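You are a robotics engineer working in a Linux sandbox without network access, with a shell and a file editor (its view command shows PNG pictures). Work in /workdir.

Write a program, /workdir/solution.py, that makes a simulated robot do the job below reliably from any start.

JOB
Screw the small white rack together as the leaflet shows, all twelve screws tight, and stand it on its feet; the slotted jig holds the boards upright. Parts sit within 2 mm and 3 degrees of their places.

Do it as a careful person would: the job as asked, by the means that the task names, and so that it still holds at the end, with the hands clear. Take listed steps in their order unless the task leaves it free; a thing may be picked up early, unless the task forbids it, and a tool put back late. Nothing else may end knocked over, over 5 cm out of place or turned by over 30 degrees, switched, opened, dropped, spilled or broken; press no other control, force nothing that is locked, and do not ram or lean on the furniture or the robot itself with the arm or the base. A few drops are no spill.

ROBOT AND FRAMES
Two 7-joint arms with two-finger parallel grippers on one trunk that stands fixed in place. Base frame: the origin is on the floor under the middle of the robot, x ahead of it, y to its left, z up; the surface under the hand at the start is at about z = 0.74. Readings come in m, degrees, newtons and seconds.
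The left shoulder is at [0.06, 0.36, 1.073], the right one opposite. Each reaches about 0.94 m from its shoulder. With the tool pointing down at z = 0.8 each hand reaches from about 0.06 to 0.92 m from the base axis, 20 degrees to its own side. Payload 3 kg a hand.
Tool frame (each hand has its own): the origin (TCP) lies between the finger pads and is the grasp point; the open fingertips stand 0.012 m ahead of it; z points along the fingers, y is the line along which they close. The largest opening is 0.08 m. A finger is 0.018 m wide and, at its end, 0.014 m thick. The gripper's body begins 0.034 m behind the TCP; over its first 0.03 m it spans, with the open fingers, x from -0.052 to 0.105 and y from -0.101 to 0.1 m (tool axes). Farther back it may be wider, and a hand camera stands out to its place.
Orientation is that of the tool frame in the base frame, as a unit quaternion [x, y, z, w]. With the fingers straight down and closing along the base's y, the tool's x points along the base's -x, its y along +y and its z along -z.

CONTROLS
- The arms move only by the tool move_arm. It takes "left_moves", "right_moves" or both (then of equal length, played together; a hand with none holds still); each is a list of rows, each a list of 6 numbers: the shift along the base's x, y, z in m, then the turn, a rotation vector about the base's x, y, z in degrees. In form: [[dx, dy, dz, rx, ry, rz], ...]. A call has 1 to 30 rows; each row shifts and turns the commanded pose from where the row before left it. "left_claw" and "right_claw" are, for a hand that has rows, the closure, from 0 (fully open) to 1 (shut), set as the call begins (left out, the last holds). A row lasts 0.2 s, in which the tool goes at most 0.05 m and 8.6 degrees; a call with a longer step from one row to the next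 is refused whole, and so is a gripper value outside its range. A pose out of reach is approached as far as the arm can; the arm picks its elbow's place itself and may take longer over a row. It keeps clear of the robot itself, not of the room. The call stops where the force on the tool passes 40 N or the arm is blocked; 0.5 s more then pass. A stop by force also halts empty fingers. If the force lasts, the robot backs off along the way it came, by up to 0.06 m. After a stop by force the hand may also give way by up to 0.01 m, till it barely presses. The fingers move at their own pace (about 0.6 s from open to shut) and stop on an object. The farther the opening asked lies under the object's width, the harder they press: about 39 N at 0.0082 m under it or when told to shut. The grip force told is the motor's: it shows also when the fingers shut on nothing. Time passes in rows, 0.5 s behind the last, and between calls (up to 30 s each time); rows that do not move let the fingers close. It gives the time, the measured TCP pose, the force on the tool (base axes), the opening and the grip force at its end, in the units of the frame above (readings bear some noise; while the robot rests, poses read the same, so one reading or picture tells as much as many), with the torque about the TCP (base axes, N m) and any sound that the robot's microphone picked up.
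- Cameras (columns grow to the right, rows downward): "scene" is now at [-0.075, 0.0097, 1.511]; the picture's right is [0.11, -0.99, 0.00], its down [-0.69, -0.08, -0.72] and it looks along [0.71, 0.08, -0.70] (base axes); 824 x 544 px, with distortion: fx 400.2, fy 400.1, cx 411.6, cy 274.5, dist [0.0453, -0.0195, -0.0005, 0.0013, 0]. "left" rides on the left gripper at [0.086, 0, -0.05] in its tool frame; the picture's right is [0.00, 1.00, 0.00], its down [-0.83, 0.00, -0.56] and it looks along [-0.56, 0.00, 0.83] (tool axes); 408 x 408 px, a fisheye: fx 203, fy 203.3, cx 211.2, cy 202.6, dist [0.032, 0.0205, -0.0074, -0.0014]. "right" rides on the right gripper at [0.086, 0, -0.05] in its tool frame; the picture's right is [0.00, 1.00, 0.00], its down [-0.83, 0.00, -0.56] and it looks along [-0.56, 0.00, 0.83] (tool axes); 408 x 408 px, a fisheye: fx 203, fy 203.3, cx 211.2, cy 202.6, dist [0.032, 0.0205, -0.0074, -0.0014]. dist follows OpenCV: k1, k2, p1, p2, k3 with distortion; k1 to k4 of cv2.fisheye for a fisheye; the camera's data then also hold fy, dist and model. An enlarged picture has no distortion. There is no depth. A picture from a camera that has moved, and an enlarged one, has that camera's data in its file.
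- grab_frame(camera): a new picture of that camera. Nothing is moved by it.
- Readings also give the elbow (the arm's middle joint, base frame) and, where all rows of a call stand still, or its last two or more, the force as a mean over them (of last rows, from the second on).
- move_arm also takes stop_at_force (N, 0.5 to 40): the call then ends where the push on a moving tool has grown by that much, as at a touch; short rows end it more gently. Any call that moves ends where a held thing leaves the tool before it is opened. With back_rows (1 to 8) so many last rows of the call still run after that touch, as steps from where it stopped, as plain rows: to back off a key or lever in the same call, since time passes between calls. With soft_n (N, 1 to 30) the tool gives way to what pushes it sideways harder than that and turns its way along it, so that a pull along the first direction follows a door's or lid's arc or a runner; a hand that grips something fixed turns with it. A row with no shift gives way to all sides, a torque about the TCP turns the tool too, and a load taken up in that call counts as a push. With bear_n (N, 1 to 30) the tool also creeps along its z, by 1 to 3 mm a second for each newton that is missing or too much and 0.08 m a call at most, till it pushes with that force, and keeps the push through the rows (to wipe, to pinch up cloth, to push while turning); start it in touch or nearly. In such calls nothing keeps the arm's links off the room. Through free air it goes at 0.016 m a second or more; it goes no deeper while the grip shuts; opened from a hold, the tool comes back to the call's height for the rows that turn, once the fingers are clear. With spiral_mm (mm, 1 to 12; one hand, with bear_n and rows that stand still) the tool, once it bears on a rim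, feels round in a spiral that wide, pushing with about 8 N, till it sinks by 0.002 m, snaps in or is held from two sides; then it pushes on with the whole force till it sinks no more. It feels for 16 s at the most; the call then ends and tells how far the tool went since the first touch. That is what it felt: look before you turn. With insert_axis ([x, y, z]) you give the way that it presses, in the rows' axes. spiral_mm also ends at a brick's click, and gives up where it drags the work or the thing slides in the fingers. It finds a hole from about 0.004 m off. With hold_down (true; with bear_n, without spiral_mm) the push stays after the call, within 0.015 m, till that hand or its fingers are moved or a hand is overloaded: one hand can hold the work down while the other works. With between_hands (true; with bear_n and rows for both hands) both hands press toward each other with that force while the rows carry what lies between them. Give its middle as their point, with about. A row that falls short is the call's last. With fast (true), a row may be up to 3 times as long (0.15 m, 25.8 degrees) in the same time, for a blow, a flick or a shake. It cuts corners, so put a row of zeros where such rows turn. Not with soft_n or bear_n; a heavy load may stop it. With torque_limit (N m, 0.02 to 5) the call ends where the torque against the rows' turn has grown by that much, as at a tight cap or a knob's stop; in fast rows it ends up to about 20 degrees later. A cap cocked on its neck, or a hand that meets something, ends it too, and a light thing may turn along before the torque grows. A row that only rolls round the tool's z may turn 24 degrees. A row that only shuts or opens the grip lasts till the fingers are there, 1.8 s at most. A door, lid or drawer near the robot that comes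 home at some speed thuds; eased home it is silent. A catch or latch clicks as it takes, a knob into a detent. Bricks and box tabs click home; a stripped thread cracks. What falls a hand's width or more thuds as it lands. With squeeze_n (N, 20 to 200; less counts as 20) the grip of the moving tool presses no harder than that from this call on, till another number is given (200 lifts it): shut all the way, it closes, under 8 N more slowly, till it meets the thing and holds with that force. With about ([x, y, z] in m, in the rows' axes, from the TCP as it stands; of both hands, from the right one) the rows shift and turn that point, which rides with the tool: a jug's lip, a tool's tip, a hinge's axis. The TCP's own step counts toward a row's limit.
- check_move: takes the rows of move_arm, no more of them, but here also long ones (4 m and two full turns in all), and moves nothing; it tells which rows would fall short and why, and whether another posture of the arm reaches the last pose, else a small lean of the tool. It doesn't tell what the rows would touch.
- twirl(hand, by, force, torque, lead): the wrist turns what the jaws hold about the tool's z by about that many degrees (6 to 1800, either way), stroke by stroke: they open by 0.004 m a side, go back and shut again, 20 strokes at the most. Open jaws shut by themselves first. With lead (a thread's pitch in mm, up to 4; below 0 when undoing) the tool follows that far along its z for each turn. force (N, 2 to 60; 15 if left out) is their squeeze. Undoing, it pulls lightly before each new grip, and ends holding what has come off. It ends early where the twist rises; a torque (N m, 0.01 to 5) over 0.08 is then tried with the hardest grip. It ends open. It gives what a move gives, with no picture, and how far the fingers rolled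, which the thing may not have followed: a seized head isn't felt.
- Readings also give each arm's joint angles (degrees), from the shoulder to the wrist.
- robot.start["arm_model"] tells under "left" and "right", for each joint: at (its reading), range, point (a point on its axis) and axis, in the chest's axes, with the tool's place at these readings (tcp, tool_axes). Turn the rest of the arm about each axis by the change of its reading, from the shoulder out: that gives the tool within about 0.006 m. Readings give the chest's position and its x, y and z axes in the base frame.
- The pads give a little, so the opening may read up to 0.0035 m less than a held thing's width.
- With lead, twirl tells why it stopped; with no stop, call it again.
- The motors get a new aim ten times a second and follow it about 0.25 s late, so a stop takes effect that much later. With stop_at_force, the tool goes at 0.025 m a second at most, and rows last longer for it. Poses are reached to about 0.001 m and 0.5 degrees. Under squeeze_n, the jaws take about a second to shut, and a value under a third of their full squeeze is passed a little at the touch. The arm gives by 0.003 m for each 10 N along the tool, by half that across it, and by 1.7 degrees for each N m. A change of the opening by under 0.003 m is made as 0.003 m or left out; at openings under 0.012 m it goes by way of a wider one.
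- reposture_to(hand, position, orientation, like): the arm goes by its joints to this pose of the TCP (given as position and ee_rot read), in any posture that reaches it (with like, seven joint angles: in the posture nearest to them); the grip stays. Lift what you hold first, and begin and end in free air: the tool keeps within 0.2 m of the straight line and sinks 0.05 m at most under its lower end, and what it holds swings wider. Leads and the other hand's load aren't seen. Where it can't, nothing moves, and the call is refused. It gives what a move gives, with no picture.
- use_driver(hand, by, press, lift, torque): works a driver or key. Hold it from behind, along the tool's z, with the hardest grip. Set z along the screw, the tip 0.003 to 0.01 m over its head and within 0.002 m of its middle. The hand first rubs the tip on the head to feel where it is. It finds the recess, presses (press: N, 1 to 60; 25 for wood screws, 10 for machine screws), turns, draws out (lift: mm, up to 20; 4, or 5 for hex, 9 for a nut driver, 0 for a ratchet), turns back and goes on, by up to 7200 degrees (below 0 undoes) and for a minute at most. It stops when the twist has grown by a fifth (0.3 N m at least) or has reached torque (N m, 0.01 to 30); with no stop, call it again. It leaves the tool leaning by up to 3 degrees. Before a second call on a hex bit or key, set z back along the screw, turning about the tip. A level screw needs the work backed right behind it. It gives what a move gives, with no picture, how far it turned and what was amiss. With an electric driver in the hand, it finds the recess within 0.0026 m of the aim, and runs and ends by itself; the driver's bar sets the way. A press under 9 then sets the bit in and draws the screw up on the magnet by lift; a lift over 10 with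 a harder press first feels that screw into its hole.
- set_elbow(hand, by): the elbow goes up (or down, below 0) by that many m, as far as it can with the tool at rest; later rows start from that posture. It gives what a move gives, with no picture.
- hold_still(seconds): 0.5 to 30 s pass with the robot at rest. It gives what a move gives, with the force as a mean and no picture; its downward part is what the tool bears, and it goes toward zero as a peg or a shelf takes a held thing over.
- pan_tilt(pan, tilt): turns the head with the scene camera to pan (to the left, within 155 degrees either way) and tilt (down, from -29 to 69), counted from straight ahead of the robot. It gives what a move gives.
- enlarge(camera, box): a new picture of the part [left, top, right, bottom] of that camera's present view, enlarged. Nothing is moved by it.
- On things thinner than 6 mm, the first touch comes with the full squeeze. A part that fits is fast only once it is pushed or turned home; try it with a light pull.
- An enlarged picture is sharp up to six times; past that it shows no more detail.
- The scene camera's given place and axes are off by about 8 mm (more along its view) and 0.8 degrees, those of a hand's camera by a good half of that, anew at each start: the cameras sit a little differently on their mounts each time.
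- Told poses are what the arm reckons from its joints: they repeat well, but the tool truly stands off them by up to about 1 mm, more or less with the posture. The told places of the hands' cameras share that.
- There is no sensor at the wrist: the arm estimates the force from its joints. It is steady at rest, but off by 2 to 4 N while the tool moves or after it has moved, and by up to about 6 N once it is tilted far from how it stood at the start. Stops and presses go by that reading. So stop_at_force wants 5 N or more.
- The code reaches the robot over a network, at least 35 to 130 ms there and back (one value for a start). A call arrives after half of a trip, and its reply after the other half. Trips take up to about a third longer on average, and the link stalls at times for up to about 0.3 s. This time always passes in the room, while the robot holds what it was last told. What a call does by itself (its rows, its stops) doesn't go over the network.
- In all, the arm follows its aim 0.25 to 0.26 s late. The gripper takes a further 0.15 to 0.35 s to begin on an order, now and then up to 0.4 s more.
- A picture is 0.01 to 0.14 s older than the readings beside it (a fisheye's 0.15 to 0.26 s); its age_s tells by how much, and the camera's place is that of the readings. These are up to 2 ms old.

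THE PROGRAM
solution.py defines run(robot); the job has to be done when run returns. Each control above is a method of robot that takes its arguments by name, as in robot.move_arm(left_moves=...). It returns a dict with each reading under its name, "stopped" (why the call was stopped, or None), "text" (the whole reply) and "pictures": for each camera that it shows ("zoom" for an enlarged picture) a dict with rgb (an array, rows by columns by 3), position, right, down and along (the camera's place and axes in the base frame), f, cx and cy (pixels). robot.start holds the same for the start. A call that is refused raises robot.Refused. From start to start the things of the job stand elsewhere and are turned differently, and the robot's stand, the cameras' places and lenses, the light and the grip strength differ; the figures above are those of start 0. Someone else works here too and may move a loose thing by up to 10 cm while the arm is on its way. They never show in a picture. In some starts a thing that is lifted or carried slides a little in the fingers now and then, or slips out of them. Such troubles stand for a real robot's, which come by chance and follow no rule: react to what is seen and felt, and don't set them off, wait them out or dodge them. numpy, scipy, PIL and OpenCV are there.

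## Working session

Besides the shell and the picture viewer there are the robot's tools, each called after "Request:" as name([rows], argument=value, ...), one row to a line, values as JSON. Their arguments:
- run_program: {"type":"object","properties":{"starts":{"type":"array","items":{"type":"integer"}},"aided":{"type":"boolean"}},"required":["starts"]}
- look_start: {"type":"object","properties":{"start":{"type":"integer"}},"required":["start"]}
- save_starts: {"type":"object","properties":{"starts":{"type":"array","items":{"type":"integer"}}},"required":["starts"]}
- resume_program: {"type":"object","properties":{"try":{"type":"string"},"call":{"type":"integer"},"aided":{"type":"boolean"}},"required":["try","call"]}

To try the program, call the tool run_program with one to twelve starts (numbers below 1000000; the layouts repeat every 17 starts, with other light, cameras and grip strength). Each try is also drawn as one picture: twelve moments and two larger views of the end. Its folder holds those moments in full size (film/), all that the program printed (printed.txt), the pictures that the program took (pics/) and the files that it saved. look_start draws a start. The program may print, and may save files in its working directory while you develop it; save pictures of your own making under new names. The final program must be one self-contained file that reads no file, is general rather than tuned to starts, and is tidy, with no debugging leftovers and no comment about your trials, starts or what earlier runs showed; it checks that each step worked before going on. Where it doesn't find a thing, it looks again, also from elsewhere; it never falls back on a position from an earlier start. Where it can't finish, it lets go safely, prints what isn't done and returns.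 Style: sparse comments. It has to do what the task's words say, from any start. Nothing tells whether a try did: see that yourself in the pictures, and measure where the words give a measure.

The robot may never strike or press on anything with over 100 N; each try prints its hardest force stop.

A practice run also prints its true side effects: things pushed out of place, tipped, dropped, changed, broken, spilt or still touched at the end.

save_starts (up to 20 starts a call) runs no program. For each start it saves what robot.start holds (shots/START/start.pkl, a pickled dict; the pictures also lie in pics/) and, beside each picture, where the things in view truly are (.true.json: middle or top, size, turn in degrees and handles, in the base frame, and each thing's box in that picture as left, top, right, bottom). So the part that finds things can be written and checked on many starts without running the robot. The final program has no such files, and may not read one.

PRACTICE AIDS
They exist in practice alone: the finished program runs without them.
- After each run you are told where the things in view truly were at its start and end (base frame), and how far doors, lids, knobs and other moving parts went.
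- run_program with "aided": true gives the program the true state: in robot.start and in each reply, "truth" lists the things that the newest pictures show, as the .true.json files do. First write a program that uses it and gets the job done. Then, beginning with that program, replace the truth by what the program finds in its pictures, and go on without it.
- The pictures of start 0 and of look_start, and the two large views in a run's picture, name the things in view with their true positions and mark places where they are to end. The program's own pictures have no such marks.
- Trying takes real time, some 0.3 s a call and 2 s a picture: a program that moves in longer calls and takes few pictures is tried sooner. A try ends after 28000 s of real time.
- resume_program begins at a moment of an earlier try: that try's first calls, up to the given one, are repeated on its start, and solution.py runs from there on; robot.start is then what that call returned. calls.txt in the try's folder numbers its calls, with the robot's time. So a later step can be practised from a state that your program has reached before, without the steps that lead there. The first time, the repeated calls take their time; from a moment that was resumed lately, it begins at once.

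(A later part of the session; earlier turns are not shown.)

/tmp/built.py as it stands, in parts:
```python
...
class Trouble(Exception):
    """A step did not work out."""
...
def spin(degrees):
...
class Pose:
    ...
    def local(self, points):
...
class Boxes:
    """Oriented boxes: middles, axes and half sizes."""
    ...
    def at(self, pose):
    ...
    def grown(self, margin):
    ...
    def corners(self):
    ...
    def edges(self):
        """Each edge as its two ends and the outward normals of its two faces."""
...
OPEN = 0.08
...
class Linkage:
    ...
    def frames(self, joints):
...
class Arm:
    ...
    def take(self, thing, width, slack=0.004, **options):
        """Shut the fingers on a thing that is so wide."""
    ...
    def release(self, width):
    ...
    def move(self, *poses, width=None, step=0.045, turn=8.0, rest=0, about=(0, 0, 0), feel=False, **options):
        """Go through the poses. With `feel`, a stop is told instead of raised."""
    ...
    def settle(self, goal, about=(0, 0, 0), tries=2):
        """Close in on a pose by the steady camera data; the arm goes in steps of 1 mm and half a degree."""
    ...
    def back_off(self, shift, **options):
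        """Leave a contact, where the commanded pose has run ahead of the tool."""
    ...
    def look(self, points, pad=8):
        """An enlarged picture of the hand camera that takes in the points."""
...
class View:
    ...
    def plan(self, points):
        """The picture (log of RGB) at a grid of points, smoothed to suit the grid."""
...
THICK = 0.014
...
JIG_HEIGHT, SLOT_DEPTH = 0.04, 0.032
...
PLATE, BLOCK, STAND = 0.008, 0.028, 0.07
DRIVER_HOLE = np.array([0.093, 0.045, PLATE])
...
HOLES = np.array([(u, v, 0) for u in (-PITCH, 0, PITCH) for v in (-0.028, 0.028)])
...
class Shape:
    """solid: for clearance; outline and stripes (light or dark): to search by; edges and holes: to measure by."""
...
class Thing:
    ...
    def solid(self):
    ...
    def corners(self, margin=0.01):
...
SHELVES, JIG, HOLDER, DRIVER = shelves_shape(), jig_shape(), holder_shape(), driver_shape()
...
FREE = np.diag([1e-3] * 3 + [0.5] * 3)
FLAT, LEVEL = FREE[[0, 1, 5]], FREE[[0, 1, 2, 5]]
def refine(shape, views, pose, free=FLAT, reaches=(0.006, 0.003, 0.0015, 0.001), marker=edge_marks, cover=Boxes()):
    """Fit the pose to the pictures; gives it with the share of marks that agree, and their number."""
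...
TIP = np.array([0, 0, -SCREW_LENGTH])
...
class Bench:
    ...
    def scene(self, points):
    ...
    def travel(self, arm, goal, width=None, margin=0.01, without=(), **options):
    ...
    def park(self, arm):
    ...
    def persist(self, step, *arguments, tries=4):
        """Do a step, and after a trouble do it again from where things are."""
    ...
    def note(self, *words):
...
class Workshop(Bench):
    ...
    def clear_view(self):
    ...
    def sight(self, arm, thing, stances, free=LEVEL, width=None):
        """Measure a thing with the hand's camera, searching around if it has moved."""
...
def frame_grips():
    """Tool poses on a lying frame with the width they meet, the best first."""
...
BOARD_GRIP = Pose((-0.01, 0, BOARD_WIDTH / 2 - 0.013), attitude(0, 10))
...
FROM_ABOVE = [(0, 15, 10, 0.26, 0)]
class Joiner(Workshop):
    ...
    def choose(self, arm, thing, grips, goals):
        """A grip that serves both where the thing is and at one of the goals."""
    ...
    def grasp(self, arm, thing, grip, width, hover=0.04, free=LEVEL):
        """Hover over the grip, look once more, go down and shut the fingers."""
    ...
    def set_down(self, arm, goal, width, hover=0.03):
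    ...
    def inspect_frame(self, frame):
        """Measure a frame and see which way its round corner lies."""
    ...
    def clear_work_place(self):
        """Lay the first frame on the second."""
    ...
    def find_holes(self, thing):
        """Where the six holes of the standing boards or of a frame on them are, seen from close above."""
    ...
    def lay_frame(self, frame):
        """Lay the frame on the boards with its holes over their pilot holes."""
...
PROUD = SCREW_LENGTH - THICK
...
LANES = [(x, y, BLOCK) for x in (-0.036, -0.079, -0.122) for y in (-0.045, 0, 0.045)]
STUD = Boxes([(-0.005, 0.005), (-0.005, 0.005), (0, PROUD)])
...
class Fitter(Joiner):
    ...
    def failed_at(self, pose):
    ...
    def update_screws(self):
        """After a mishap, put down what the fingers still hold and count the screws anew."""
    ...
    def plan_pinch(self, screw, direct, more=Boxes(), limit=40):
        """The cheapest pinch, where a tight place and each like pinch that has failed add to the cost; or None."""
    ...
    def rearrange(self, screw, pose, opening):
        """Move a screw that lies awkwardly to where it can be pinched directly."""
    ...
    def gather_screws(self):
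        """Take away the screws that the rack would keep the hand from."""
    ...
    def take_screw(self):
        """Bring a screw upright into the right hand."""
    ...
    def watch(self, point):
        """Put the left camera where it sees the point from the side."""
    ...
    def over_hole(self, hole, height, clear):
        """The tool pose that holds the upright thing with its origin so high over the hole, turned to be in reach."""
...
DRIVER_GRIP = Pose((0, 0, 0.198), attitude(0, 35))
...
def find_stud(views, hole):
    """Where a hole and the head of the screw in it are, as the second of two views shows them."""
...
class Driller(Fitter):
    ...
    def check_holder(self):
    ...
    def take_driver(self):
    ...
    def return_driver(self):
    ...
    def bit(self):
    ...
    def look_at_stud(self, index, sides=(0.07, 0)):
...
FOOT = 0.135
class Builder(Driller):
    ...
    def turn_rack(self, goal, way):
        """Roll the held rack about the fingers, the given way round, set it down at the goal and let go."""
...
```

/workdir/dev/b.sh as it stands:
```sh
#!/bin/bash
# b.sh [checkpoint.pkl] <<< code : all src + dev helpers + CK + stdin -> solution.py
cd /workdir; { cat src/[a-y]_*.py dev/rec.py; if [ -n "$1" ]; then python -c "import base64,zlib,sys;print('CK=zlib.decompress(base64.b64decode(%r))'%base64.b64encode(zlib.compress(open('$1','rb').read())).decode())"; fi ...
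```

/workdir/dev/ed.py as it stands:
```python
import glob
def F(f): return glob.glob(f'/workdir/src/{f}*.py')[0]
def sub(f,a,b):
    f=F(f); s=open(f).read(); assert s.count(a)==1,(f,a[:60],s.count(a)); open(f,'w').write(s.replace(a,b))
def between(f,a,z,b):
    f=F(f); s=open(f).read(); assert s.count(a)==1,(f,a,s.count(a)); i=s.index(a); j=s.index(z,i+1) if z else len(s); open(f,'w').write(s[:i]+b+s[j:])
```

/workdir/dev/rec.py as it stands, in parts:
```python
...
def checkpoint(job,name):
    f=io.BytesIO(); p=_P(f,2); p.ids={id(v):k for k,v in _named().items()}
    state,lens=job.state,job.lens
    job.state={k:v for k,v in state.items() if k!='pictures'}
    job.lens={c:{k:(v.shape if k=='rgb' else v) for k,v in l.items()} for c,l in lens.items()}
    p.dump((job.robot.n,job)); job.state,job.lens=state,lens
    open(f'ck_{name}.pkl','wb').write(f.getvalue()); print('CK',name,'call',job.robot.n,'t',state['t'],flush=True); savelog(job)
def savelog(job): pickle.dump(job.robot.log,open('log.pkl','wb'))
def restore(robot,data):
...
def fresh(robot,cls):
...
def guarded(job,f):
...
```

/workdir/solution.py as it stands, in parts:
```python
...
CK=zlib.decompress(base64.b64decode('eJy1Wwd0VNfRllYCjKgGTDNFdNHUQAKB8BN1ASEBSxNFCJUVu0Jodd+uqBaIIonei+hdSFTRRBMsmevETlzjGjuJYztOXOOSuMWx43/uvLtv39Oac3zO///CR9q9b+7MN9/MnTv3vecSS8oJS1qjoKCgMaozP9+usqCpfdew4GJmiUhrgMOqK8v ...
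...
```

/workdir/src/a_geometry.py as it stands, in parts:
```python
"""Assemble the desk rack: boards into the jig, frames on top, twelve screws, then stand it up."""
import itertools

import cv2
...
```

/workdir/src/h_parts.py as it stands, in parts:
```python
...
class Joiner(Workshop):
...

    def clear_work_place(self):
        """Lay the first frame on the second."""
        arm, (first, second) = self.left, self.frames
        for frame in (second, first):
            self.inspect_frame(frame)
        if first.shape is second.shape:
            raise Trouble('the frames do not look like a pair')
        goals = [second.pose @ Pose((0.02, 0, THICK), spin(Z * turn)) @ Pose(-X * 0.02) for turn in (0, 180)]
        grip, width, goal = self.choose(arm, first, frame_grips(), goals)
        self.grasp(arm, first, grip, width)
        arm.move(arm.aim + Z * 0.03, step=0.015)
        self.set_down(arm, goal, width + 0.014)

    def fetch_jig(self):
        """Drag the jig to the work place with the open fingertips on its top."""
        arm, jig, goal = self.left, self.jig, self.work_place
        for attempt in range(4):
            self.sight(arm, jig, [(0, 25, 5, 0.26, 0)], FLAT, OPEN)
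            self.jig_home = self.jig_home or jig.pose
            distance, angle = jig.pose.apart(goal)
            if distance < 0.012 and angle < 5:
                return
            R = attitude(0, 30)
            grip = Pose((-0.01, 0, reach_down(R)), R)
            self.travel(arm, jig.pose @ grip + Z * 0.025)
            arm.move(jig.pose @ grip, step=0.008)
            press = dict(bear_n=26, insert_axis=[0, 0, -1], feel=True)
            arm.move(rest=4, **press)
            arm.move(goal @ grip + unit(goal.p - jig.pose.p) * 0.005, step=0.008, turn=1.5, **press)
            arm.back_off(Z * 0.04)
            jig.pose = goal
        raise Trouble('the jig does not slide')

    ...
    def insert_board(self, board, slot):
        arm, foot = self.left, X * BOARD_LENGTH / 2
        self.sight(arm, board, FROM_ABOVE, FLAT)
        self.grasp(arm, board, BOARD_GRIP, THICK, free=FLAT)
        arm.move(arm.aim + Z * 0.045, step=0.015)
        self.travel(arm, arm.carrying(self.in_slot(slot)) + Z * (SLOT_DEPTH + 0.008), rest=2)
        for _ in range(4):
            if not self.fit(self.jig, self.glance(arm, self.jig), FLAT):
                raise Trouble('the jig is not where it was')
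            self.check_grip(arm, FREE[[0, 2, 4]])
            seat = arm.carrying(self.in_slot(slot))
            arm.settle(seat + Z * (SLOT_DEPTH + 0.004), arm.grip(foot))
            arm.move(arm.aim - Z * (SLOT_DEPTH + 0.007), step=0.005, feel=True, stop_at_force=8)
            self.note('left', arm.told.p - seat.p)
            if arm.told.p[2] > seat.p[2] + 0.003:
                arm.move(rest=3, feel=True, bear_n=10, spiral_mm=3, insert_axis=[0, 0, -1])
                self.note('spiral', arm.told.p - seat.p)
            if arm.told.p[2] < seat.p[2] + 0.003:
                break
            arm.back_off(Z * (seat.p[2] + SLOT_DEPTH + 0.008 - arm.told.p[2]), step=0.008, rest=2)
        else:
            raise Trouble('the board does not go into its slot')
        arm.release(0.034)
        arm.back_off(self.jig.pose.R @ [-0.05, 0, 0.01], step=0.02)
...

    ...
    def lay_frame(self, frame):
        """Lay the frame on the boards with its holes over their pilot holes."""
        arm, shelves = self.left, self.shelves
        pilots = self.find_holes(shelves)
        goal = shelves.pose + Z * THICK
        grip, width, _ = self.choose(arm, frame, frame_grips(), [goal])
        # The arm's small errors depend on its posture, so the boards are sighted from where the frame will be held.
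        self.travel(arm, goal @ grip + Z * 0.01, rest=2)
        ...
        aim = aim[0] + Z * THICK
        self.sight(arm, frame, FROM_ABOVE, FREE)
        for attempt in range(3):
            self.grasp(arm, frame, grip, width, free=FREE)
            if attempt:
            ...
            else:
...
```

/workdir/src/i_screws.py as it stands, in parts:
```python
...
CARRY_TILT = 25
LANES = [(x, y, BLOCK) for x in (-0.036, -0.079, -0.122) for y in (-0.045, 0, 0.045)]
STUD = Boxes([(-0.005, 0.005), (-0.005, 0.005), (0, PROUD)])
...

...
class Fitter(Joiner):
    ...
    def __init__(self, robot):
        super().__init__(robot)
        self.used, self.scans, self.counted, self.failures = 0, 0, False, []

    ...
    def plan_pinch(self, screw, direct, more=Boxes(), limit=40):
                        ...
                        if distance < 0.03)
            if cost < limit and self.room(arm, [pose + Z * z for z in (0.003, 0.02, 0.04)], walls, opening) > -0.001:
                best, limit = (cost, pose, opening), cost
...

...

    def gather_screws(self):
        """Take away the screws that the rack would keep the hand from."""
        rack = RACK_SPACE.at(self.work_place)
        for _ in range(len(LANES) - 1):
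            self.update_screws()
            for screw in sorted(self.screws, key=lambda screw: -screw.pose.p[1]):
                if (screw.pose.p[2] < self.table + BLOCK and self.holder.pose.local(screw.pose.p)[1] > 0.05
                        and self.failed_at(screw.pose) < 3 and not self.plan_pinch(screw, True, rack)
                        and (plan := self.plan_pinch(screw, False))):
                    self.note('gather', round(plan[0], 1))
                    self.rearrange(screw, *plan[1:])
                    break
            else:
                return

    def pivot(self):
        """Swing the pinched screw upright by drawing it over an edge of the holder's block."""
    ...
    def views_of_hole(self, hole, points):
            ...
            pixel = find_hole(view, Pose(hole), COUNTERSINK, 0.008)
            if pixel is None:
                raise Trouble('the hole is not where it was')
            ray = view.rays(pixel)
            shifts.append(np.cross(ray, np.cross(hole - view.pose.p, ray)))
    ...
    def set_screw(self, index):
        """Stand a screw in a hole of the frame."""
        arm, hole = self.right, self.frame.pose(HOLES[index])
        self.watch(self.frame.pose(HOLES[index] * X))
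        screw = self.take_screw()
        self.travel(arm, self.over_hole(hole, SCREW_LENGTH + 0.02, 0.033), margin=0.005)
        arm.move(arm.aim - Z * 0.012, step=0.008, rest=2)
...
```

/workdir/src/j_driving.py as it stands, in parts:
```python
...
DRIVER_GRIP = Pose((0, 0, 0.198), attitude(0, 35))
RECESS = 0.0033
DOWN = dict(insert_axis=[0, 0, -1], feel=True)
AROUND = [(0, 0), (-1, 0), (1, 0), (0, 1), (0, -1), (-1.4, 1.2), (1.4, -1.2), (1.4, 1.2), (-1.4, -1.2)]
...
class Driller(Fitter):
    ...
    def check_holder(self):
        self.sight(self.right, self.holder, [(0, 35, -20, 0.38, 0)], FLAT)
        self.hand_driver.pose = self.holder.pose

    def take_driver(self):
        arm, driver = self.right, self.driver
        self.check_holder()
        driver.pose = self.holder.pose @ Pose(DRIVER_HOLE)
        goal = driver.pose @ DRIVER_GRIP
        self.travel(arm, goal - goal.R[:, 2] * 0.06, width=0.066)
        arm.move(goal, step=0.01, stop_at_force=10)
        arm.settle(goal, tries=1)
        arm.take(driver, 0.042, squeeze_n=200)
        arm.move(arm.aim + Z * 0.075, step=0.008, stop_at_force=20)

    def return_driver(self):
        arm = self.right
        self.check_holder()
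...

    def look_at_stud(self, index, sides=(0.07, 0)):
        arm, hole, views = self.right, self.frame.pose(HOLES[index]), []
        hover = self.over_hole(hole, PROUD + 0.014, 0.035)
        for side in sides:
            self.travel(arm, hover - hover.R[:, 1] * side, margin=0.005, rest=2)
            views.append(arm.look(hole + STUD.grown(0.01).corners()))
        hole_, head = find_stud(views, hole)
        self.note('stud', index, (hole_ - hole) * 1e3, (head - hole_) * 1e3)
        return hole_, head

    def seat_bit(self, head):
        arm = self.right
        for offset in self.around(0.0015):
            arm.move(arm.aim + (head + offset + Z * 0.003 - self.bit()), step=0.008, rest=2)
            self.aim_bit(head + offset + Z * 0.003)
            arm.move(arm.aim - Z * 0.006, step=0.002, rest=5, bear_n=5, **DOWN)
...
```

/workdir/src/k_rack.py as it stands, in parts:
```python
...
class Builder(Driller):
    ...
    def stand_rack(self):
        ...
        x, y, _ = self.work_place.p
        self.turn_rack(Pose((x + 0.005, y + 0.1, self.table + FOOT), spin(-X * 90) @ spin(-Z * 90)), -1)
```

```bash
cd /workdir && python - <<'EOF'
exec(open('/workdir/dev/ed.py').read())
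sub('i_',"LANES = [(x, y, BLOCK) for x in (-0.036, -0.079, -0.122) for y in (-0.045, 0, 0.045)]",
    "LANES = [(x, y, BLOCK) for ys in ((0.012, -0.05), (-0.019, -0.078)) for x in (-0.079, -0.122, -0.036) for y in ys]")
sub('i_',"RACK_SPACE = Boxes([(-0.075, 0.075), (-0.16, 0.19), (-JIG_HEIGHT, 0.17)])","RACK_SPACE = Boxes([(-0.075, 0.07), (-0.16, 0.19), (-JIG_HEIGHT, 0.16)])")
sub('i_',"[pose + Z * z for z in (0.003, 0.02, 0.04)], walls, opening)","[pose + Z * z for z in (0.003, 0.03, 0.11, 0.19)], walls, opening)")
between('i_','    def gather_screws(self):','    def pivot','''    def gather_screws(self):
        """Take away the screws that the rack would keep the hand from."""
        rack = RACK_SPACE.at(self.work_place) + JIG.solid.at(self.jig_home or self.jig.pose)
        for _ in LANES:
            self.update_screws()
            for screw in sorted(self.screws, key=lambda screw: -screw.pose.p[1]):
                if (self.holder.pose.local(screw.pose(TIP / 2))[1] > -0.02 and self.failed_at(screw.pose) < 4
                        and not self.plan_pinch(screw, True, rack) and (plan := self.plan_pinch(screw, False))):
                    self.note('gather', round(plan[0], 1))
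                    self.rearrange(screw, *plan[1:])
                    break
            else:
                break
        self.park(self.right)

''')
sub('i_','''        self.watch(self.frame.pose(HOLES[index] * X))
        screw = self.take_screw()
''','''        self.watch(self.frame.pose(HOLES[index] * X))
        screw = self.take_screw()
''')
sub('i_','''        arm, hole = self.right, self.frame.pose(HOLES[index])
        self.watch(''','''        if self.frame_moved:
            self.update_screws()
            self.park(self.right)
            self.sight(self.left, self.frame, FROM_ABOVE, FLAT)
            self.frame_moved = False
        arm, hole = self.right, self.frame.pose(HOLES[index])
        self.watch(''')
sub('i_','''            if pixel is None:
                raise Trouble('the hole is not where it was')''','''            if pixel is None:
                self.frame_moved = True
                raise Trouble('the hole is not where it was')''')
sub('i_',"self.used, self.scans, self.counted, self.failures = 0, 0, False, []","self.used, self.scans, self.counted, self.failures, self.frame_moved = 0, 0, False, [], False")
between('j_','    def look_at_stud','    def seat_bit','''    def look_at_stud(self, index, sides=(0.07, 0)):
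        arm, views = self.right, []
        if self.frame_moved:
            self.sight(arm, self.frame, PAST_DRIVER, FLAT)
        self.frame_moved, expected = True, self.frame.pose(HOLES[index])
        hover = self.over_hole(expected, PROUD + 0.014, 0.035)
        for side in sides:
            self.travel(arm, hover - hover.R[:, 1] * side, margin=0.005, rest=2)
            views.append(arm.look(expected + STUD.grown(0.01).corners()))
        hole, head = find_stud(views, expected)
        self.note('stud', index, (hole - expected) * 1e3, (head - hole) * 1e3)
        self.frame_moved, self.frame.pose = False, self.frame.pose + (hole - expected) / 2
        return hole, head

''')
sub('j_',"[(0, 35, -20, 0.38, 0)], FLAT)","PAST_DRIVER, FLAT)")
sub('j_',"RECESS = 0.0033\n","PAST_DRIVER = [(0, 35, -20, 0.38, 0)]\nRECESS = 0.0033\n")
# re-entrant steps
between('j_','    def take_driver','    def return_driver','''    def take_driver(self):
        arm, driver = self.right, self.driver
        if arm.held is not driver:
            self.check_holder()
            driver.pose = self.holder.pose @ Pose(DRIVER_HOLE)
            goal = driver.pose @ DRIVER_GRIP
            self.travel(arm, goal - goal.R[:, 2] * 0.06, width=0.066)
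            arm.move(goal, step=0.01, stop_at_force=10)
            arm.settle(goal, tries=1)
            arm.take(driver, 0.042, squeeze_n=200)
        arm.move(arm.aim + Z * (self.table + STAND + 0.013 - self.bit()[2]), step=0.008, stop_at_force=20)

''')
between('h_','    def clear_work_place','    def fetch_jig','''    def clear_work_place(self):
        """Lay the first frame on the second."""
        arm, (first, second) = self.left, self.frames
        if not arm.held:
            for frame in (second, first):
                self.inspect_frame(frame)
            if first.shape is second.shape:
                raise Trouble('the frames do not look like a pair')
            goals = [second.pose @ Pose((0.02, 0, THICK), spin(Z * turn)) @ Pose(-X * 0.02) for turn in (0, 180)]
            grip, width, self.pile = self.choose(arm, first, frame_grips(), goals)
            self.grasp(arm, first, grip, width)
        arm.move(arm.aim + Z * 0.03, step=0.015)
        self.set_down(arm, self.pile, arm.width + 0.014)

''')
sub('h_','''        self.sight(arm, board, FROM_ABOVE, FLAT)
        self.grasp(arm, board, BOARD_GRIP, THICK, free=FLAT)
        arm.move(arm.aim + Z * 0.045, step=0.015)
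''','''        if arm.held:
            self.sight(self.right, self.jig, FROM_ABOVE, FLAT)
            self.park(self.right)
        else:
            self.sight(arm, board, FROM_ABOVE, FLAT)
            self.grasp(arm, board, BOARD_GRIP, THICK, free=FLAT)
            arm.move(arm.aim + Z * 0.045, step=0.015)
''')
sub('h_','''        if arm.held:
            self.sight(self.right, self.jig, FROM_ABOVE, FLAT)
            self.park(self.right)
''','''        if arm.held:
            self.park(arm)
            self.sight(self.right, self.jig, FROM_ABOVE, FLAT)
            self.park(self.right)
''')
sub('h_','''        arm, shelves = self.left, self.shelves
        pilots = self.find_holes(shelves)
''','''        arm, shelves = self.left, self.shelves
        if arm.held:
            self.set_down(arm, self.pile, arm.width + 0.014)
        pilots = self.find_holes(shelves)
''')
sub('h_','''        self.sight(arm, frame, FROM_ABOVE, FREE)
        for attempt''','''        self.sight(arm, frame, FROM_ABOVE, FREE)
        self.pile = frame.pose
        for attempt''')
sub('k_','''        self.turn_rack(Pose((x + 0.005, y + 0.1, self.table + FOOT), spin(-X * 90) @ spin(-Z * 90)), -1)
''','''        self.turn_rack(Pose((x + 0.005, y + 0.1, self.table + FOOT), spin(-X * 90) @ spin(-Z * 90)), -1)

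    def check_rack(self):
        rack = self.things[-1]
        self.clear_view()
        shape = Shape('rack', rack.shape.solid, edges=rack.shape.solid.edges())
        pose, share, count = refine(shape, [self.scene(rack.corners())], rack.pose, reaches=(0.01, 0.005, 0.003))
        self.note('standing', share, count, (pose.p - rack.pose.p) * 1e3)
        if share < 0.4:
            raise Trouble('the rack is not seen on its feet')

    def let_go(self, arm):
        """Put down what the hand holds and take it away."""
        if arm.held is self.driver:
            with contextlib.suppress(Trouble):
                self.return_driver()
        if arm.held:
            arm.move(arm.aim - Z * (arm.held.corners(0.005)[:, 2].max() - self.table), step=0.005, feel=True, stop_at_force=12)
            arm.release(min(arm.width + 0.02, OPEN))
            arm.back_off(-arm.aim.R[:, 2] * 0.06, step=0.015)
        self.park(arm)

    def steps(self):
        return [('find the parts', self.calibrate_cameras),
                ('find the parts', self.take_stock),
                ('clear the work place', self.clear_work_place),
                ('clear the work place', self.gather_screws),
                ('fetch the jig', self.fetch_jig),
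                ('lay out the screws', self.gather_screws),
                ('stand the boards in the jig', self.stand_boards),
                ('lay the first frame on them', lambda: self.lay_frame(self.frames[0])),
                ('screw it down', self.screw_frame),
                ('turn the rack over and put the jig back', self.flip_rack),
                ('lay the second frame on the boards', lambda: self.lay_frame(self.frames[1])),
                ('screw that down', self.screw_frame),
                ('stand the rack on its feet', self.stand_rack),
                ('see that it stands', self.check_rack)]
''')
sub('a_',"import itertools\n","import contextlib\nimport itertools\n")
sub('h_',"            if distance < 0.012 and angle < 5:\n                return\n","            if distance < 0.012 and angle < 5:\n                return self.park(arm)\n")
sub('h_',"        self.set_down(arm, self.pile, arm.width + 0.014)\n\n    def fetch","        self.set_down(arm, self.pile, arm.width + 0.014)\n        self.park(arm)\n\n    def fetch")
EOF
cat > dev/full.sh <<'EOF'
#!/bin/bash
# full.sh [ck first-step [last-step]] : dev build that runs the steps with checkpoints
cd /workdir
dev/b.sh $1 <<EOT
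def run(robot):
    j=restore(robot,CK) if 'CK' in globals() else fresh(robot,Builder)
    def go():
        steps=j.steps()
        for k in range(${2:-0},${3:-14}):
            name,step=steps[k]; j.robot.tag=f's{k}'; j.note('STEP',k,name,'cpu',round(time.process_time()),'wall',time.strftime('%H:%M:%S'))
            j.persist(step,tries={0:1,3:10,5:10,6:1,8:1,11:1}.get(k,4))
            checkpoint(j,k+1)
        print('DONE')
    guarded(j,go)
EOT
EOF
chmod +x dev/full.sh; sed -i "s/; print('CK',name,'call',job.robot.n,'t',state\['t'\],flush=True); savelog/; job.note('CK',name); savelog/" dev/rec.py; dev/full.sh
```

```text
(no output)
```

Request:
run_program(starts=[18,20,24,27])

```text
start 18: the program ran to its end; ended at 1164 s after 868 calls; force stops 1, the hardest at 45 N; side effects: dr wood6 on the floor; dr power is still touched; picture: runs/042_start18/film.png
truly, at the start (base frame, m): small ladder frame middle [0.645, 0.0, 0.747], turned -90.0 degrees; small shelf board middle [0.75, 0.464, 0.795], turned -4.0 degrees; small shelf board middle [0.746, 0.415, 0.795], turned -4.0 degrees; small shelf board middle [0.743, 0.365, 0.795], turned -4.0 degrees; small ladder frame middle [0.735, 0.258, 0.765], turned -4.0 degrees; black screw middle [0.646, -0.18, 0.743], turned 124.0 degrees; slotted jig middle [0.787, 0.015, 0.76], turned -91.0 degrees; shelf board insert middle [0.741, 0.34, 0.755], turned -94.0 degrees; screw holder middle [0.73, -0.3, 0.775], turned -90.0 degrees; cross screwdriver middle [0.824, -0.345, 0.843], turned -90.0 degrees; electric cross screwdriver middle [0.822, -0.256, 0.901], turned -90.0 degrees; way bar (green end pushed in: it drives in; red: o middle [0.817, -0.256, 0.85], slid to 0.005 (shut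 -0.005, open 0.005); electric cross screwdriver shaft middle [0.823, -0.255, 0.797], turned to -0.1 degrees (shut 0.0, open 360.0)
truly, at the end (base frame, m): small ladder frame middle [0.622, 0.008, 0.925], turned 94.0 degrees; small shelf board middle [0.617, 0.088, 0.833], turned -86.0 degrees; small shelf board middle [0.623, -0.011, 0.833], turned 94.0 degrees; small shelf board middle [0.629, -0.111, 0.833], turned 93.0 degrees; small ladder frame middle [0.735, 0.264, 0.765], turned -7.0 degrees; black screw middle [0.651, -0.01, 0.93], turned 4.0 degrees; black screw middle [0.588, 0.086, 0.93], turned 76.0 degrees; black screw middle [0.644, 0.09, 0.93], turned -32.0 degrees; black screw middle [0.772, -0.369, 0.751], turned 8.0 degrees; black screw middle [0.595, -0.013, 0.93], turned 4.0 degrees; black screw middle [0.766, -0.416, 0.743], turned 179.0 degrees; black screw middle [0.633, -0.413, 0.743], turned 119.0 degrees; black screw middle [0.602, -0.114, 0.93], turned 40.0 degrees; black screw middle [0.73, -0.414, 0.743], turned 14.0 degrees; black screw middle [0.764, -0.343, 0.751], turned 32.0 degrees; electric cross screwdriver middle [0.598, -0.096, 1.131], turned -79.0 degrees
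truly, parts that move: way bar (green end pushed in: it drives in; red: o slides from -5 (shut) to 5 (open) mm: 5 at the start, -5 to 5 on the way, -5 at the end; electric cross screwdriver shaft turns from 0 (shut) to 360 (open) degrees: -0.1 at the start, -746.8 to 6994.5 on the way, 6994.5 at the end; desk fan speed dial turns from 0 (shut) to 120 (open) degrees: 0 at the start, 0 to 0 on the way, 0 at the end
Traceback (most recent call last):
  File "solution.py", line 1121, in persist
    return step(*arguments)
  File "solution.py", line 1981, in drive
    arm, (hole, head) = self.right, self.look_at_stud(index)
                                    ~~~~~~~~~~~~~~~~~^^^^^^^
  File "solution.py", line 1932, in look_at_stud
    hole, head = find_stud(views, expected)
                 ~~~~~~~~~^^^^^^^^^^^^^^^^^
  File "solution.py", line 1866, in find_stud
    raise Trouble('the hole is not where it was')
<run_path>.Trouble: the hole is not where it was

start 20: the program ran to its end; ended at 1151 s after 856 calls; force stops 1, the hardest at 40 N; side effects: dr wood4 is still touched; picture: runs/042_start20/film.png
truly, at the start (base frame, m): small ladder frame middle [0.645, -0.05, 0.747], turned -90.0 degrees; small shelf board middle [0.717, 0.403, 0.795], turned 0.0 degrees; small shelf board middle [0.717, 0.353, 0.795], turned 0.0 degrees; small shelf board middle [0.717, 0.303, 0.795], turned 0.0 degrees; small ladder frame middle [0.716, 0.196, 0.765], turned 0.0 degrees; electric cross screwdriver middle [0.822, -0.306, 0.901], turned -90.0 degrees; cross screwdriver middle [0.824, -0.395, 0.843], turned -90.0 degrees; way bar (green end pushed in: it drives in; red: o middle [0.817, -0.306, 0.85], slid to 0.005 (shut -0.005, open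 0.005); screw holder middle [0.73, -0.35, 0.775], turned -90.0 degrees; electric cross screwdriver shaft middle [0.823, -0.305, 0.797], turned to -0.1 degrees (shut 0.0, open 360.0); shelf board insert middle [0.717, 0.278, 0.755], turned -90.0 degrees; slotted jig middle [0.797, -0.038, 0.76], turned -90.0 degrees
truly, at the end (base frame, m): small ladder frame middle [0.611, -0.051, 0.747], turned -89.0 degrees; small shelf board middle [0.612, -0.131, 0.839], turned 87.0 degrees; small shelf board middle [0.611, -0.031, 0.839], turned 88.0 degrees; small shelf board middle [0.61, 0.069, 0.839], turned 90.0 degrees; small ladder frame middle [0.612, -0.051, 0.931], turned -89.0 degrees; black screw middle [0.587, -0.345, 0.798], turned 8.0 degrees; screw holder middle [0.729, -0.348, 0.775], turned -90.0 degrees; way bar (green end pushed in: it drives in; red: o middle [0.819, -0.304, 0.851], slid to 0.005 (shut -0.005, open 0.005); electric cross screwdriver shaft middle [0.823, -0.304, 0.797], turned to -16609.1 degrees (shut 0.0, open 360.0); cross screwdriver middle [0.823, -0.392, 0.843], turned -90.0 degrees; electric cross screwdriver middle [0.825, -0.305, 0.901], turned -91.0 degrees; slotted jig middle [0.791, -0.037, 0.76], turned -89.0 degrees; shelf board insert middle [0.717, 0.278, 0.755], turned -90.0 degrees
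truly, parts that move: way bar (green end pushed in: it drives in; red: o slides from -5 (shut) to 5 (open) mm: 5 at the start, 5 to 5 on the way, 5 at the end; electric cross screwdriver shaft turns from 0 (shut) to 360 (open) degrees: -0.1 at the start, -16610 to -0.1 on the way, -16609.1 at the end
Traceback (most recent call last):
  File "solution.py", line 1583, in update_screws
    self.lay_out(attitude(0, -25), 0.016)
    ~~~~~~~~~~~~^^^^^^^^^^^^^^^^^^^^^^^^^
  File "solution.py", line 1678, in lay_out
    self.travel(arm, pose + Z * (0.025 + drop), margin=0.005)
    ~~~~~~~~~~~^^^^^^^^^^^^^^^^^^^^^^^^^^^^^^^^^^^^^^^^^^^^^^
  File "solution.py", line 1027, in travel
    self.swing(arm, goal)
    ~~~~~~~~~~^^^^^^^^^^^
  File "solution.py", line 1022, in swing
    raise Trouble(f'no clear way for the {arm.side} hand')
<run_path>.Trouble: no clear way for the right hand

start 24: the program ran to its end; ended at 410 s after 270 calls; force stops 0; side effects: none; picture: runs/042_start24/film.png
truly, at the start (base frame, m): small ladder frame middle [0.722, 0.014, 0.747], turned 79.0 degrees; small shelf board middle [0.842, 0.465, 0.795], turned -2.0 degrees; small shelf board middle [0.84, 0.415, 0.795], turned -2.0 degrees; small shelf board middle [0.838, 0.365, 0.795], turned -2.0 degrees; small ladder frame middle [0.876, 0.261, 0.765], turned -177.0 degrees; slotted jig middle [0.89, 0.005, 0.76], turned -89.0 degrees; electric cross screwdriver middle [0.922, -0.256, 0.901], turned -90.0 degrees; screw holder middle [0.83, -0.3, 0.775], turned -90.0 degrees; shelf board insert middle [0.838, 0.34, 0.755], turned -92.0 degrees; way bar (green end pushed in: it drives in; red: o middle [0.917, -0.256, 0.85], slid to 0.005 (shut -0.005, open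 0.005); cross screwdriver middle [0.924, -0.345, 0.843], turned -90.0 degrees
truly, at the end (base frame, m): small ladder frame middle [0.875, 0.261, 0.779], turned 3.0 degrees; small shelf board middle [0.842, 0.465, 0.795], turned -2.0 degrees; small shelf board middle [0.84, 0.415, 0.795], turned -2.0 degrees; small shelf board middle [0.838, 0.365, 0.795], turned -2.0 degrees; small ladder frame middle [0.876, 0.261, 0.765], turned -177.0 degrees; black screw middle [0.766, -0.352, 0.77], turned -76.0 degrees; black screw middle [0.722, -0.35, 0.77], turned -85.0 degrees; black screw middle [0.857, -0.31, 0.751], turned 99.0 degrees; black screw middle [0.766, -0.321, 0.77], turned -78.0 degrees; black screw middle [0.694, -0.417, 0.743], turned -141.0 degrees; black screw middle [0.75, -0.415, 0.743], turned -117.0 degrees; black screw middle [0.81, -0.422, 0.743], turned -121.0 degrees; black screw middle [0.734, -0.407, 0.743], turned 71.0 degrees; black screw middle [0.769, -0.288, 0.77], turned 76.0 degrees; black screw middle [0.726, -0.288, 0.77], turned -83.0 degrees; black screw middle [0.852, -0.41, 0.743], turned -169.0 degrees
truly, parts that move: way bar (green end pushed in: it drives in; red: o slides from -5 (shut) to 5 (open) mm: 5 at the start, 0.4 to 5 on the way, 5 at the end; desk fan speed dial turns from 0 (shut) to 120 (open) degrees: 0 at the start, 0 to 0 on the way, 0 at the end; electric cross screwdriver shaft turns from 0 (shut) to 360 (open) degrees: -0.1 at the start, -1419.9 to -0.1 on the way, -1419.9 at the end
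Traceback (most recent call last):
  File "solution.py", line 2209, in go
    j.persist(step,tries={0:1,3:10,5:10,6:1,8:1,11:1}.get(k,4))
    ~~~~~~~~~^^^^^^^^^^^^^^^^^^^^^^^^^^^^^^^^^^^^^^^^^^^^^^^^^^
  File "solution.py", line 1121, in persist
    return step(*arguments)
  File "solution.py", line 1353, in fetch_jig
    self.sight(arm, jig, [(0, 25, 5, 0.26, 0)], FLAT, OPEN)
    ~~~~~~~~~~^^^^^^^^^^^^^^^^^^^^^^^^^^^^^^^^^^^^^^^^^^^^^
  File "solution.py", line 1278, in sight
    raise Trouble(f'cannot find the {thing.shape.name} again')
<run_path>.Trouble: cannot find the jig again

start 27: the program ran to its end; ended at 1378 s after 953 calls; force stops 0; side effects: none; picture: runs/042_start27/film.png
truly, at the start (base frame, m): small ladder frame middle [0.645, 0.0, 0.747], turned -90.0 degrees; small shelf board middle [0.712, 0.47, 0.795], turned 0.0 degrees; small shelf board middle [0.712, 0.42, 0.795], turned 0.0 degrees; small shelf board middle [0.712, 0.37, 0.795], turned 0.0 degrees; small ladder frame middle [0.713, 0.263, 0.765], turned 0.0 degrees; black screw middle [0.589, -0.195, 0.743], turned -160.0 degrees; black screw middle [0.623, -0.187, 0.743], turned -175.0 degrees; electric cross screwdriver middle [0.822, -0.256, 0.901], turned -90.0 degrees; cross screwdriver middle [0.824, -0.345, 0.843], turned -90.0 degrees; slotted jig middle [0.803, -0.024, 0.76], turned -95.0 degrees; way bar (green end pushed in: it drives in; red: o middle [0.817, -0.256, 0.85], slid to 0.005 (shut -0.005, open 0.005); screw holder middle [0.73, -0.3, 0.775], turned -90.0 degrees; shelf board insert middle [0.712, 0.345, 0.755], turned -90.0 degrees
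truly, at the end (base frame, m): small ladder frame middle [0.616, 0.005, 0.747], turned -90.0 degrees; small shelf board middle [0.616, -0.075, 0.839], turned 89.0 degrees; small shelf board middle [0.616, 0.025, 0.839], turned 87.0 degrees; small shelf board middle [0.616, 0.125, 0.839], turned 90.0 degrees; small ladder frame middle [0.617, -0.111, 0.769], turned -90.0 degrees; black screw middle [0.802, 0.135, 0.743], turned -80.0 degrees; black screw middle [0.765, -0.413, 0.743], turned -64.0 degrees; black screw middle [0.621, -0.418, 0.743], turned 112.0 degrees; black screw middle [0.644, 0.025, 0.755], turned 179.0 degrees; black screw middle [0.588, 0.125, 0.755], turned 163.0 degrees; black screw middle [0.78, -0.291, 0.751], turned 149.0 degrees; black screw middle [0.764, -0.311, 0.751], turned -69.0 degrees; black screw middle [0.767, -0.362, 0.751], turned 175.0 degrees; desk fan speed dial middle [0.3, -0.795, 0.997], turned to 0.0 degrees (shut 0.0, open 120.0); desk fan middle [0.3, -0.865, 1.149], turned -180.0 degrees
truly, parts that move: way bar (green end pushed in: it drives in; red: o slides from -5 (shut) to 5 (open) mm: 5 at the start, 5 to 5 on the way, 5 at the end; desk fan speed dial turns from 0 (shut) to 120 (open) degrees: 0 at the start, 0 to 0 on the way, 0 at the end; electric cross screwdriver shaft turns from 0 (shut) to 360 (open) degrees: -0.1 at the start, -16400.4 to -0.1 on the way, -16400.4 at the end
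Traceback (most recent call last):
  File "solution.py", line 1121, in persist
    return step(*arguments)
  File "solution.py", line 2144, in <lambda>
    ('lay the second frame on the boards', lambda: self.lay_frame(self.frames[1])),
                                                   ~~~~~~~~~~~~~~^^^^^^^^^^^^^^^^
  File "solution.py", line 1437, in lay_frame
    self.sight(arm, frame, FROM_ABOVE, FREE)
    ~~~~~~~~~~^^^^^^^^^^^^^^^^^^^^^^^^^^^^^^
  File "solution.py", line 1278, in sight
    raise Trouble(f'cannot find the {thing.shape.name} again')
<run_path>.Trouble: cannot find the second frame again
```

```bash
cd /workdir; for s in 18 20 24 27; do echo == $s; grep -E "STEP|trying again|gather" runs/042_start$s/notes.txt | cut -c1-150; done
```

```text
== 18
   0.0 #0 STEP 0 find the parts cpu 1 wall 20:11:56
  70.0 #57 STEP 1 find the parts cpu 7 wall 20:13:04
  70.0 #59 STEP 2 clear the work place cpu 11 wall 20:13:13
 102.9 #86 STEP 3 clear the work place cpu 12 wall 20:13:45
 110.4 #101 gather 0.0
 139.6 #115 gather 0.8
 161.9 #129 gather 9.8
 178.2 #138 the fingers missed the screw; trying again
 187.7 #154 gather 10.7
 211.2 #162 the fingers missed the screw; trying again
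 221.1 #178 gather 11.5
 242.2 #185 the fingers missed the screw; trying again
 250.8 #201 gather 0.4
 280.7 #215 gather 10.8
 294.2 #223 the fingers missed the screw; trying again
 303.9 #239 gather 21.2
 329.0 #247 the fingers missed the screw; trying again
 338.5 #263 gather 5.1
 356.3 #267 stopped in row 3 (right hand): the force on the tool passed its limit at 45 N (the readings are from after the stop); the commanded pose i
 364.6 #283 gather 9.7
 394.4 #296 gather 1.2
 409.6 #310 gather 8.3
 419.9 #318 the fingers missed the screw; trying again
 428.1 #334 gather 10.7
 449.9 #342 the fingers missed the screw; trying again
 472.0 #359 STEP 4 fetch the jig cpu 126 wall 20:22:27
 492.4 #370 STEP 5 lay out the screws cpu 127 wall 20:22:44
 492.4 #370 gather 33.6
 505.0 #378 the fingers missed the screw; trying again
 514.7 #394 gather 33.1
 538.3 #402 the fingers missed the screw; trying again
 548.5 #418 gather 15.1
 565.0 #420 the screw is not where it was; trying again
 574.5 #436 gather 8.1
 608.9 #450 gather 31.2
 622.1 #458 the fingers missed the screw; trying again
 632.5 #474 gather 10.4
 663.5 #489 STEP 6 stand the boards in the jig cpu 178 wall 20:26:24
 731.2 #533 the left arm fell short by 28 mm, 1 degrees; trying again
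 795.7 #588 STEP 7 lay the first frame on them cpu 180 wall 20:28:58
 869.3 #650 STEP 8 screw it down cpu 182 wall 20:30:09
1032.9 #768 the screw has rolled; trying again
1146.2 #850 the hole is not where it was; trying again
1152.3 #856 the hole is not where it was; trying again
1158.3 #862 the hole is not where it was; trying again
== 20
   0.0 #0 STEP 0 find the parts cpu 1 wall 20:11:56
  68.3 #57 STEP 1 find the parts cpu 7 wall 20:13:03
  68.3 #59 STEP 2 clear the work place cpu 11 wall 20:13:11
  98.5 #83 STEP 3 clear the work place cpu 11 wall 20:13:41
 105.5 #98 gather 0.4
 136.1 #112 gather 2.5
 158.4 #126 gather 0.7
 177.1 #140 gather 7.3
 186.7 #148 the fingers missed the screw; trying again
 194.2 #164 gather 14.8
 216.0 #172 the fingers missed the screw; trying again
 223.8 #188 gather 16.1
 244.4 #196 the fingers missed the screw; trying again
 252.4 #212 gather 3.6
 281.1 #225 gather 15.6
 292.7 #233 the fingers missed the screw; trying again
 300.3 #249 gather 16.7
 327.0 #257 the fingers missed the screw; trying again
 338.6 #273 gather 32.3
 359.9 #281 the fingers missed the screw; trying again
 368.1 #297 gather 22.2
 389.6 #305 the fingers missed the screw; trying again
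 397.1 #321 gather 22.8
 435.0 #335 gather 1.3
 449.6 #349 gather 6.6
 465.5 #358 the fingers missed the screw; trying again
 476.9 #374 gather 11.7
 517.7 #389 STEP 4 fetch the jig cpu 123 wall 20:24:23
 538.2 #399 STEP 5 lay out the screws cpu 123 wall 20:24:40
 538.2 #399 STEP 6 stand the boards in the jig cpu 123 wall 20:24:40
 615.2 #464 STEP 7 lay the first frame on them cpu 125 wall 20:26:07
 667.3 #506 STEP 8 screw it down cpu 126 wall 20:27:02
1032.7 #784 STEP 9 turn the rack over and put the jig back cpu 131 wall 20:42:00
1078.7 #803 STEP 10 lay the second frame on the boards cpu 132 wall 20:44:28
1124.0 #842 STEP 11 screw that down cpu 133 wall 20:45:30
1151.3 #856 no clear way for the right hand; trying again
1151.3 #856 no clear way for the right hand; trying again
1151.3 #856 no clear way for the right hand; trying again
1151.3 #856 no clear way for the right hand; trying again
1151.3 #856 no clear way for the right hand; trying again
1151.3 #856 no clear way for the right hand; trying again
1151.3 #856 no clear way for the right hand; trying again
== 24
   0.0 #0 STEP 0 find the parts cpu 1 wall 20:11:56
  74.7 #58 STEP 1 find the parts cpu 7 wall 20:13:06
  74.7 #60 STEP 2 clear the work place cpu 11 wall 20:13:14
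 120.8 #87 STEP 3 clear the work place cpu 12 wall 20:13:58
 128.6 #102 gather 0.0
 163.5 #116 gather 4.2
 193.0 #132 gather 1.1
 216.2 #147 gather 2.0
 226.1 #154 the fingers missed the screw; trying again
 236.9 #171 gather 1.0
 269.7 #186 gather 7.7
 275.6 #190 the right arm fell short by 25 mm, 3 degrees; trying again
 284.8 #207 gather 7.8
 325.4 #222 STEP 4 fetch the jig cpu 48 wall 20:18:13
 346.8 #234 cannot find the jig again; trying again
 367.5 #246 cannot find the jig again; trying again
 388.3 #258 cannot find the jig again; trying again
== 27
   0.0 #0 STEP 0 find the parts cpu 0 wall 20:11:55
  75.5 #58 STEP 1 find the parts cpu 7 wall 20:13:04
  75.5 #60 STEP 2 clear the work place cpu 11 wall 20:13:13
 110.6 #87 STEP 3 clear the work place cpu 12 wall 20:13:47
 119.8 #102 gather 4.3
 152.3 #116 gather 1.7
 172.0 #131 gather 8.8
 195.1 #145 gather 2.5
 217.3 #159 gather 2.5
 241.1 #173 gather 1.4
 260.5 #187 gather 26.9
 274.1 #196 the fingers missed the screw; trying again
 283.2 #212 gather 21.9
 309.4 #220 the fingers missed the screw; trying again
 322.5 #236 gather 30.7
 348.1 #243 the fingers missed the screw; trying again
 361.0 #259 gather 5.6
 388.4 #268 the fingers missed the screw; trying again
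 401.2 #284 gather 29.0
 429.5 #292 the fingers missed the screw; trying again
 456.3 #309 STEP 4 fetch the jig cpu 88 wall 20:21:40
 490.4 #330 STEP 5 lay out the screws cpu 89 wall 20:22:07
 490.4 #330 STEP 6 stand the boards in the jig cpu 89 wall 20:22:08
 563.8 #374 the left arm fell short by 27 mm, 1 degrees; trying again
 640.5 #421 the left arm fell short by 28 mm, 1 degrees; trying again
 669.7 #445 STEP 7 lay the first frame on them cpu 92 wall 20:25:45
 753.9 #512 STEP 8 screw it down cpu 94 wall 20:27:16
 915.1 #622 the screw slipped from the right hand; trying again
1185.7 #817 STEP 9 turn the rack over and put the jig back cpu 112 wall 20:43:43
1234.2 #836 STEP 10 lay the second frame on the boards cpu 112 wall 20:46:13
1295.0 #886 cannot find the second frame again; trying again
1324.8 #910 cannot find the second frame again; trying again
1350.8 #931 cannot find the second frame again; trying again
```

```bash
cd /workdir && for s in 20 27; do echo == $s; awk '/STEP 3/,/STEP 4/' runs/042_start$s/notes.txt | grep -E "gather|pinch|down|width" | sed -E 's/^ *[0-9.]+ //; s/\.0([],])/\1/g' | awk '/gather/{printf "\n"} {printf "%s | ",$0}' | cut -c1-200; done; grep "screws" runs/042_start20/notes.txt | head -2 | sed -E 's/np.float64//g; s/[()]//g' | cut -c1-600
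```

```text
== 20

#98 gather 0.4 | #98 pinch [[1, 2, 8], [-27, -10, 10]] -103 | #104 down [ 0.8047  0.0418 -0.722 ] | #106 width 0.0062 | 
#112 gather 2.5 | #112 pinch [[2, -1, 10], [30, 10, 15]] 124 | #118 down [-0.4657 -0.3059 -0.8117] | #120 width 0.0062 | 
#126 gather 0.7 | #126 pinch [[1, -3, 8], [-25, 12, 10]] 91 | #132 down [-0.9428  0.3968 -0.4662] | #134 width 0.0062 | 
#140 gather 7.3 | #140 pinch [[6, 5, 12], [20, -21, 9]] 5 | #146 down [-0.3552 -0.6767 -0.4342] | #148 width 0.0 | 
#164 gather 14.8 | #164 pinch [[19, 14, 7], [-2, -7, 12]] -15 | #170 down [ 0.6232 -0.7008  6.7793] | #172 width 0.0003 | 
#188 gather 16.1 | #188 pinch [[26, 12, 6], [0, -3, 11]] -27 | #194 down [-0.0721  0.4653  6.8127] | #196 width 0.0 | 
#212 gather 3.6 | #212 pinch [[1, 0, 11], [-29, -0, 10]] -67 | #217 down [ 0.0263  0.1682 -0.6881] | #219 width 0.0065 | 
#225 gather 15.6 | #225 pinch [[-6, 11, 10], [-13, -18, 13]] -4 | #231 down [0.9436 0.7579 0.467 ] | #233 width 0.0 | 
#249 gather 16.7 | #249 pinch [[0, -13, 11], [-11, 15, 10]] -179 | #255 down [ 0.1029 -0.234   4.1934] | #257 width 0.0 | 
#273 gather 32.3 | #273 pinch [[3, 14, 10], [2, -15, 18]] -20 | #279 down [ 0.4608 -0.0691  1.7542] | #281 width 0.0 | 
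#297 gather 22.2 | #297 pinch [[-2, 12, 12], [12, -14, 9]] 3 | #303 down [-0.5737 -0.6617  3.8452] | #305 width 0.0 | 
#321 gather 22.8 | #321 pinch [[3, -14, 12], [-5, 15, 11]] 171 | #327 down [ 0.1079 -0.3297  1.5332] | #329 width 0.0028 | 
#335 gather 1.3 | #335 pinch [[1, -0, 11], [-29, -0, 10]] 11 | #341 down [ 0.4901 -0.6422 -1.268 ] | #343 width 0.0065 | 
#349 gather 6.6 | #349 pinch [[26, 3, 12], [-4, -1, 11]] 173 | #356 down [ 0.2113 -0.0303  1.4422] | #358 width 0.0 | 
#374 gather 11.7 | #374 pinch [[18, -7, 16], [-9, 4, 10]] 169 | #380 down [ 0.1071 -0.5171 -0.4429] | #382 width 0.0028 | 
== 27

#102 gather 4.3 | #102 pinch [[1, -0, 10], [-28, -0, 18]] -92 | #108 down [0.3518 0.4209 2.2647] | #110 width 0.0066 | 
#116 gather 1.7 | #116 pinch [[4, 0, 11], [-26, -4, 7]] 65 | #123 down [-0.6369  0.4899 -0.3719] | #125 width 0.0064 | 
#131 gather 8.8 | #131 pinch [[0, -14, 9], [-4, 16, 11]] 88 | #137 down [ 1.1364 -0.0459 -0.3246] | #139 width 0.0289 | 
#145 gather 2.5 | #145 pinch [[23, -0, 8], [-7, 0, 10]] 124 | #151 down [ 0.5615  0.2068 -0.0205] | #153 width 0.0027 | 
#159 gather 2.5 | #159 pinch [[23, -0, 8], [-7, -0, 10]] 139 | #165 down [ 0.5943  0.9387 -0.4699] | #167 width 0.0027 | 
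#173 gather 1.4 | #173 pinch [[1, 1, 10], [-27, -7, 17]] -5 | #179 down [-0.0719  0.2643  0.1121] | #181 width 0.0062 | 
#187 gather 26.9 | #187 pinch [[0, 14, 11], [-6, -15, 16]] -17 | #194 down [ 1.1842 -0.4483  1.3784] | #196 width 0.0 | 
#212 gather 21.9 | #212 pinch [[9, -13, 12], [-3, 15, 11]] 178 | #218 down [-0.0672 -0.0063  3.3985] | #220 width 0.0007 | 
#236 gather 30.7 | #236 pinch [[9, -12, 13], [-6, 14, 11]] -177 | #241 down [-0.2788  0.2859  4.0866] | #243 width 0.0 | 
#259 gather 5.6 | #259 pinch [[16, -7, 11], [-12, 5, 10]] -179 | #266 down [0.2173 0.1651 2.0318] | #268 width 0.0 | 
#284 gather 29.0 | #284 pinch [[15, -12, 11], [-0, 14, 11]] -178 | #290 down [-0.2309 -0.2861  3.3765] | #292 width 0.0 | 
 105.5 #98 screws 12 [-0.115, -0.128, 0.005, 130, -0.06, -0.12, 0.005, 162, 0.041, -0.11, 0.005, 86, -0.112, 0.104, 0.005, 121, 0.092, 0.122, 0.005, -79, 0.049, 0.025, 0.013, 165, -0.008, -0.131, 0.005, 67, 0.044, 0.015, 0.013, -108, 0.008, 0.057, 0.013, -75, -0.008, 0.128, 0.005, -126, 0.026, 0.093, 0.01, -115, 0.0, -0.053, 0.013, 32]
 194.2 #164 screws 12 [0.001, 0.088, 0.014, -60, -0.076, -0.05, 0.034, -9, -0.075, 0.012, 0.034, -10, 0.042, -0.11, 0.006, 85, 0.009, 0.058, 0.014, -79, 0.045, 0.015, 0.014, -109, -0.06, -0.12, 0.006, 164, -0.008, -0.131, 0.006, 64, -0.115, -0.129, 0.006, 128, -0.118, 0.012, 0.03, 11, 0.049, 0.025, 0.014, 165, 0.0, -0.053, 0.014, 32]
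```

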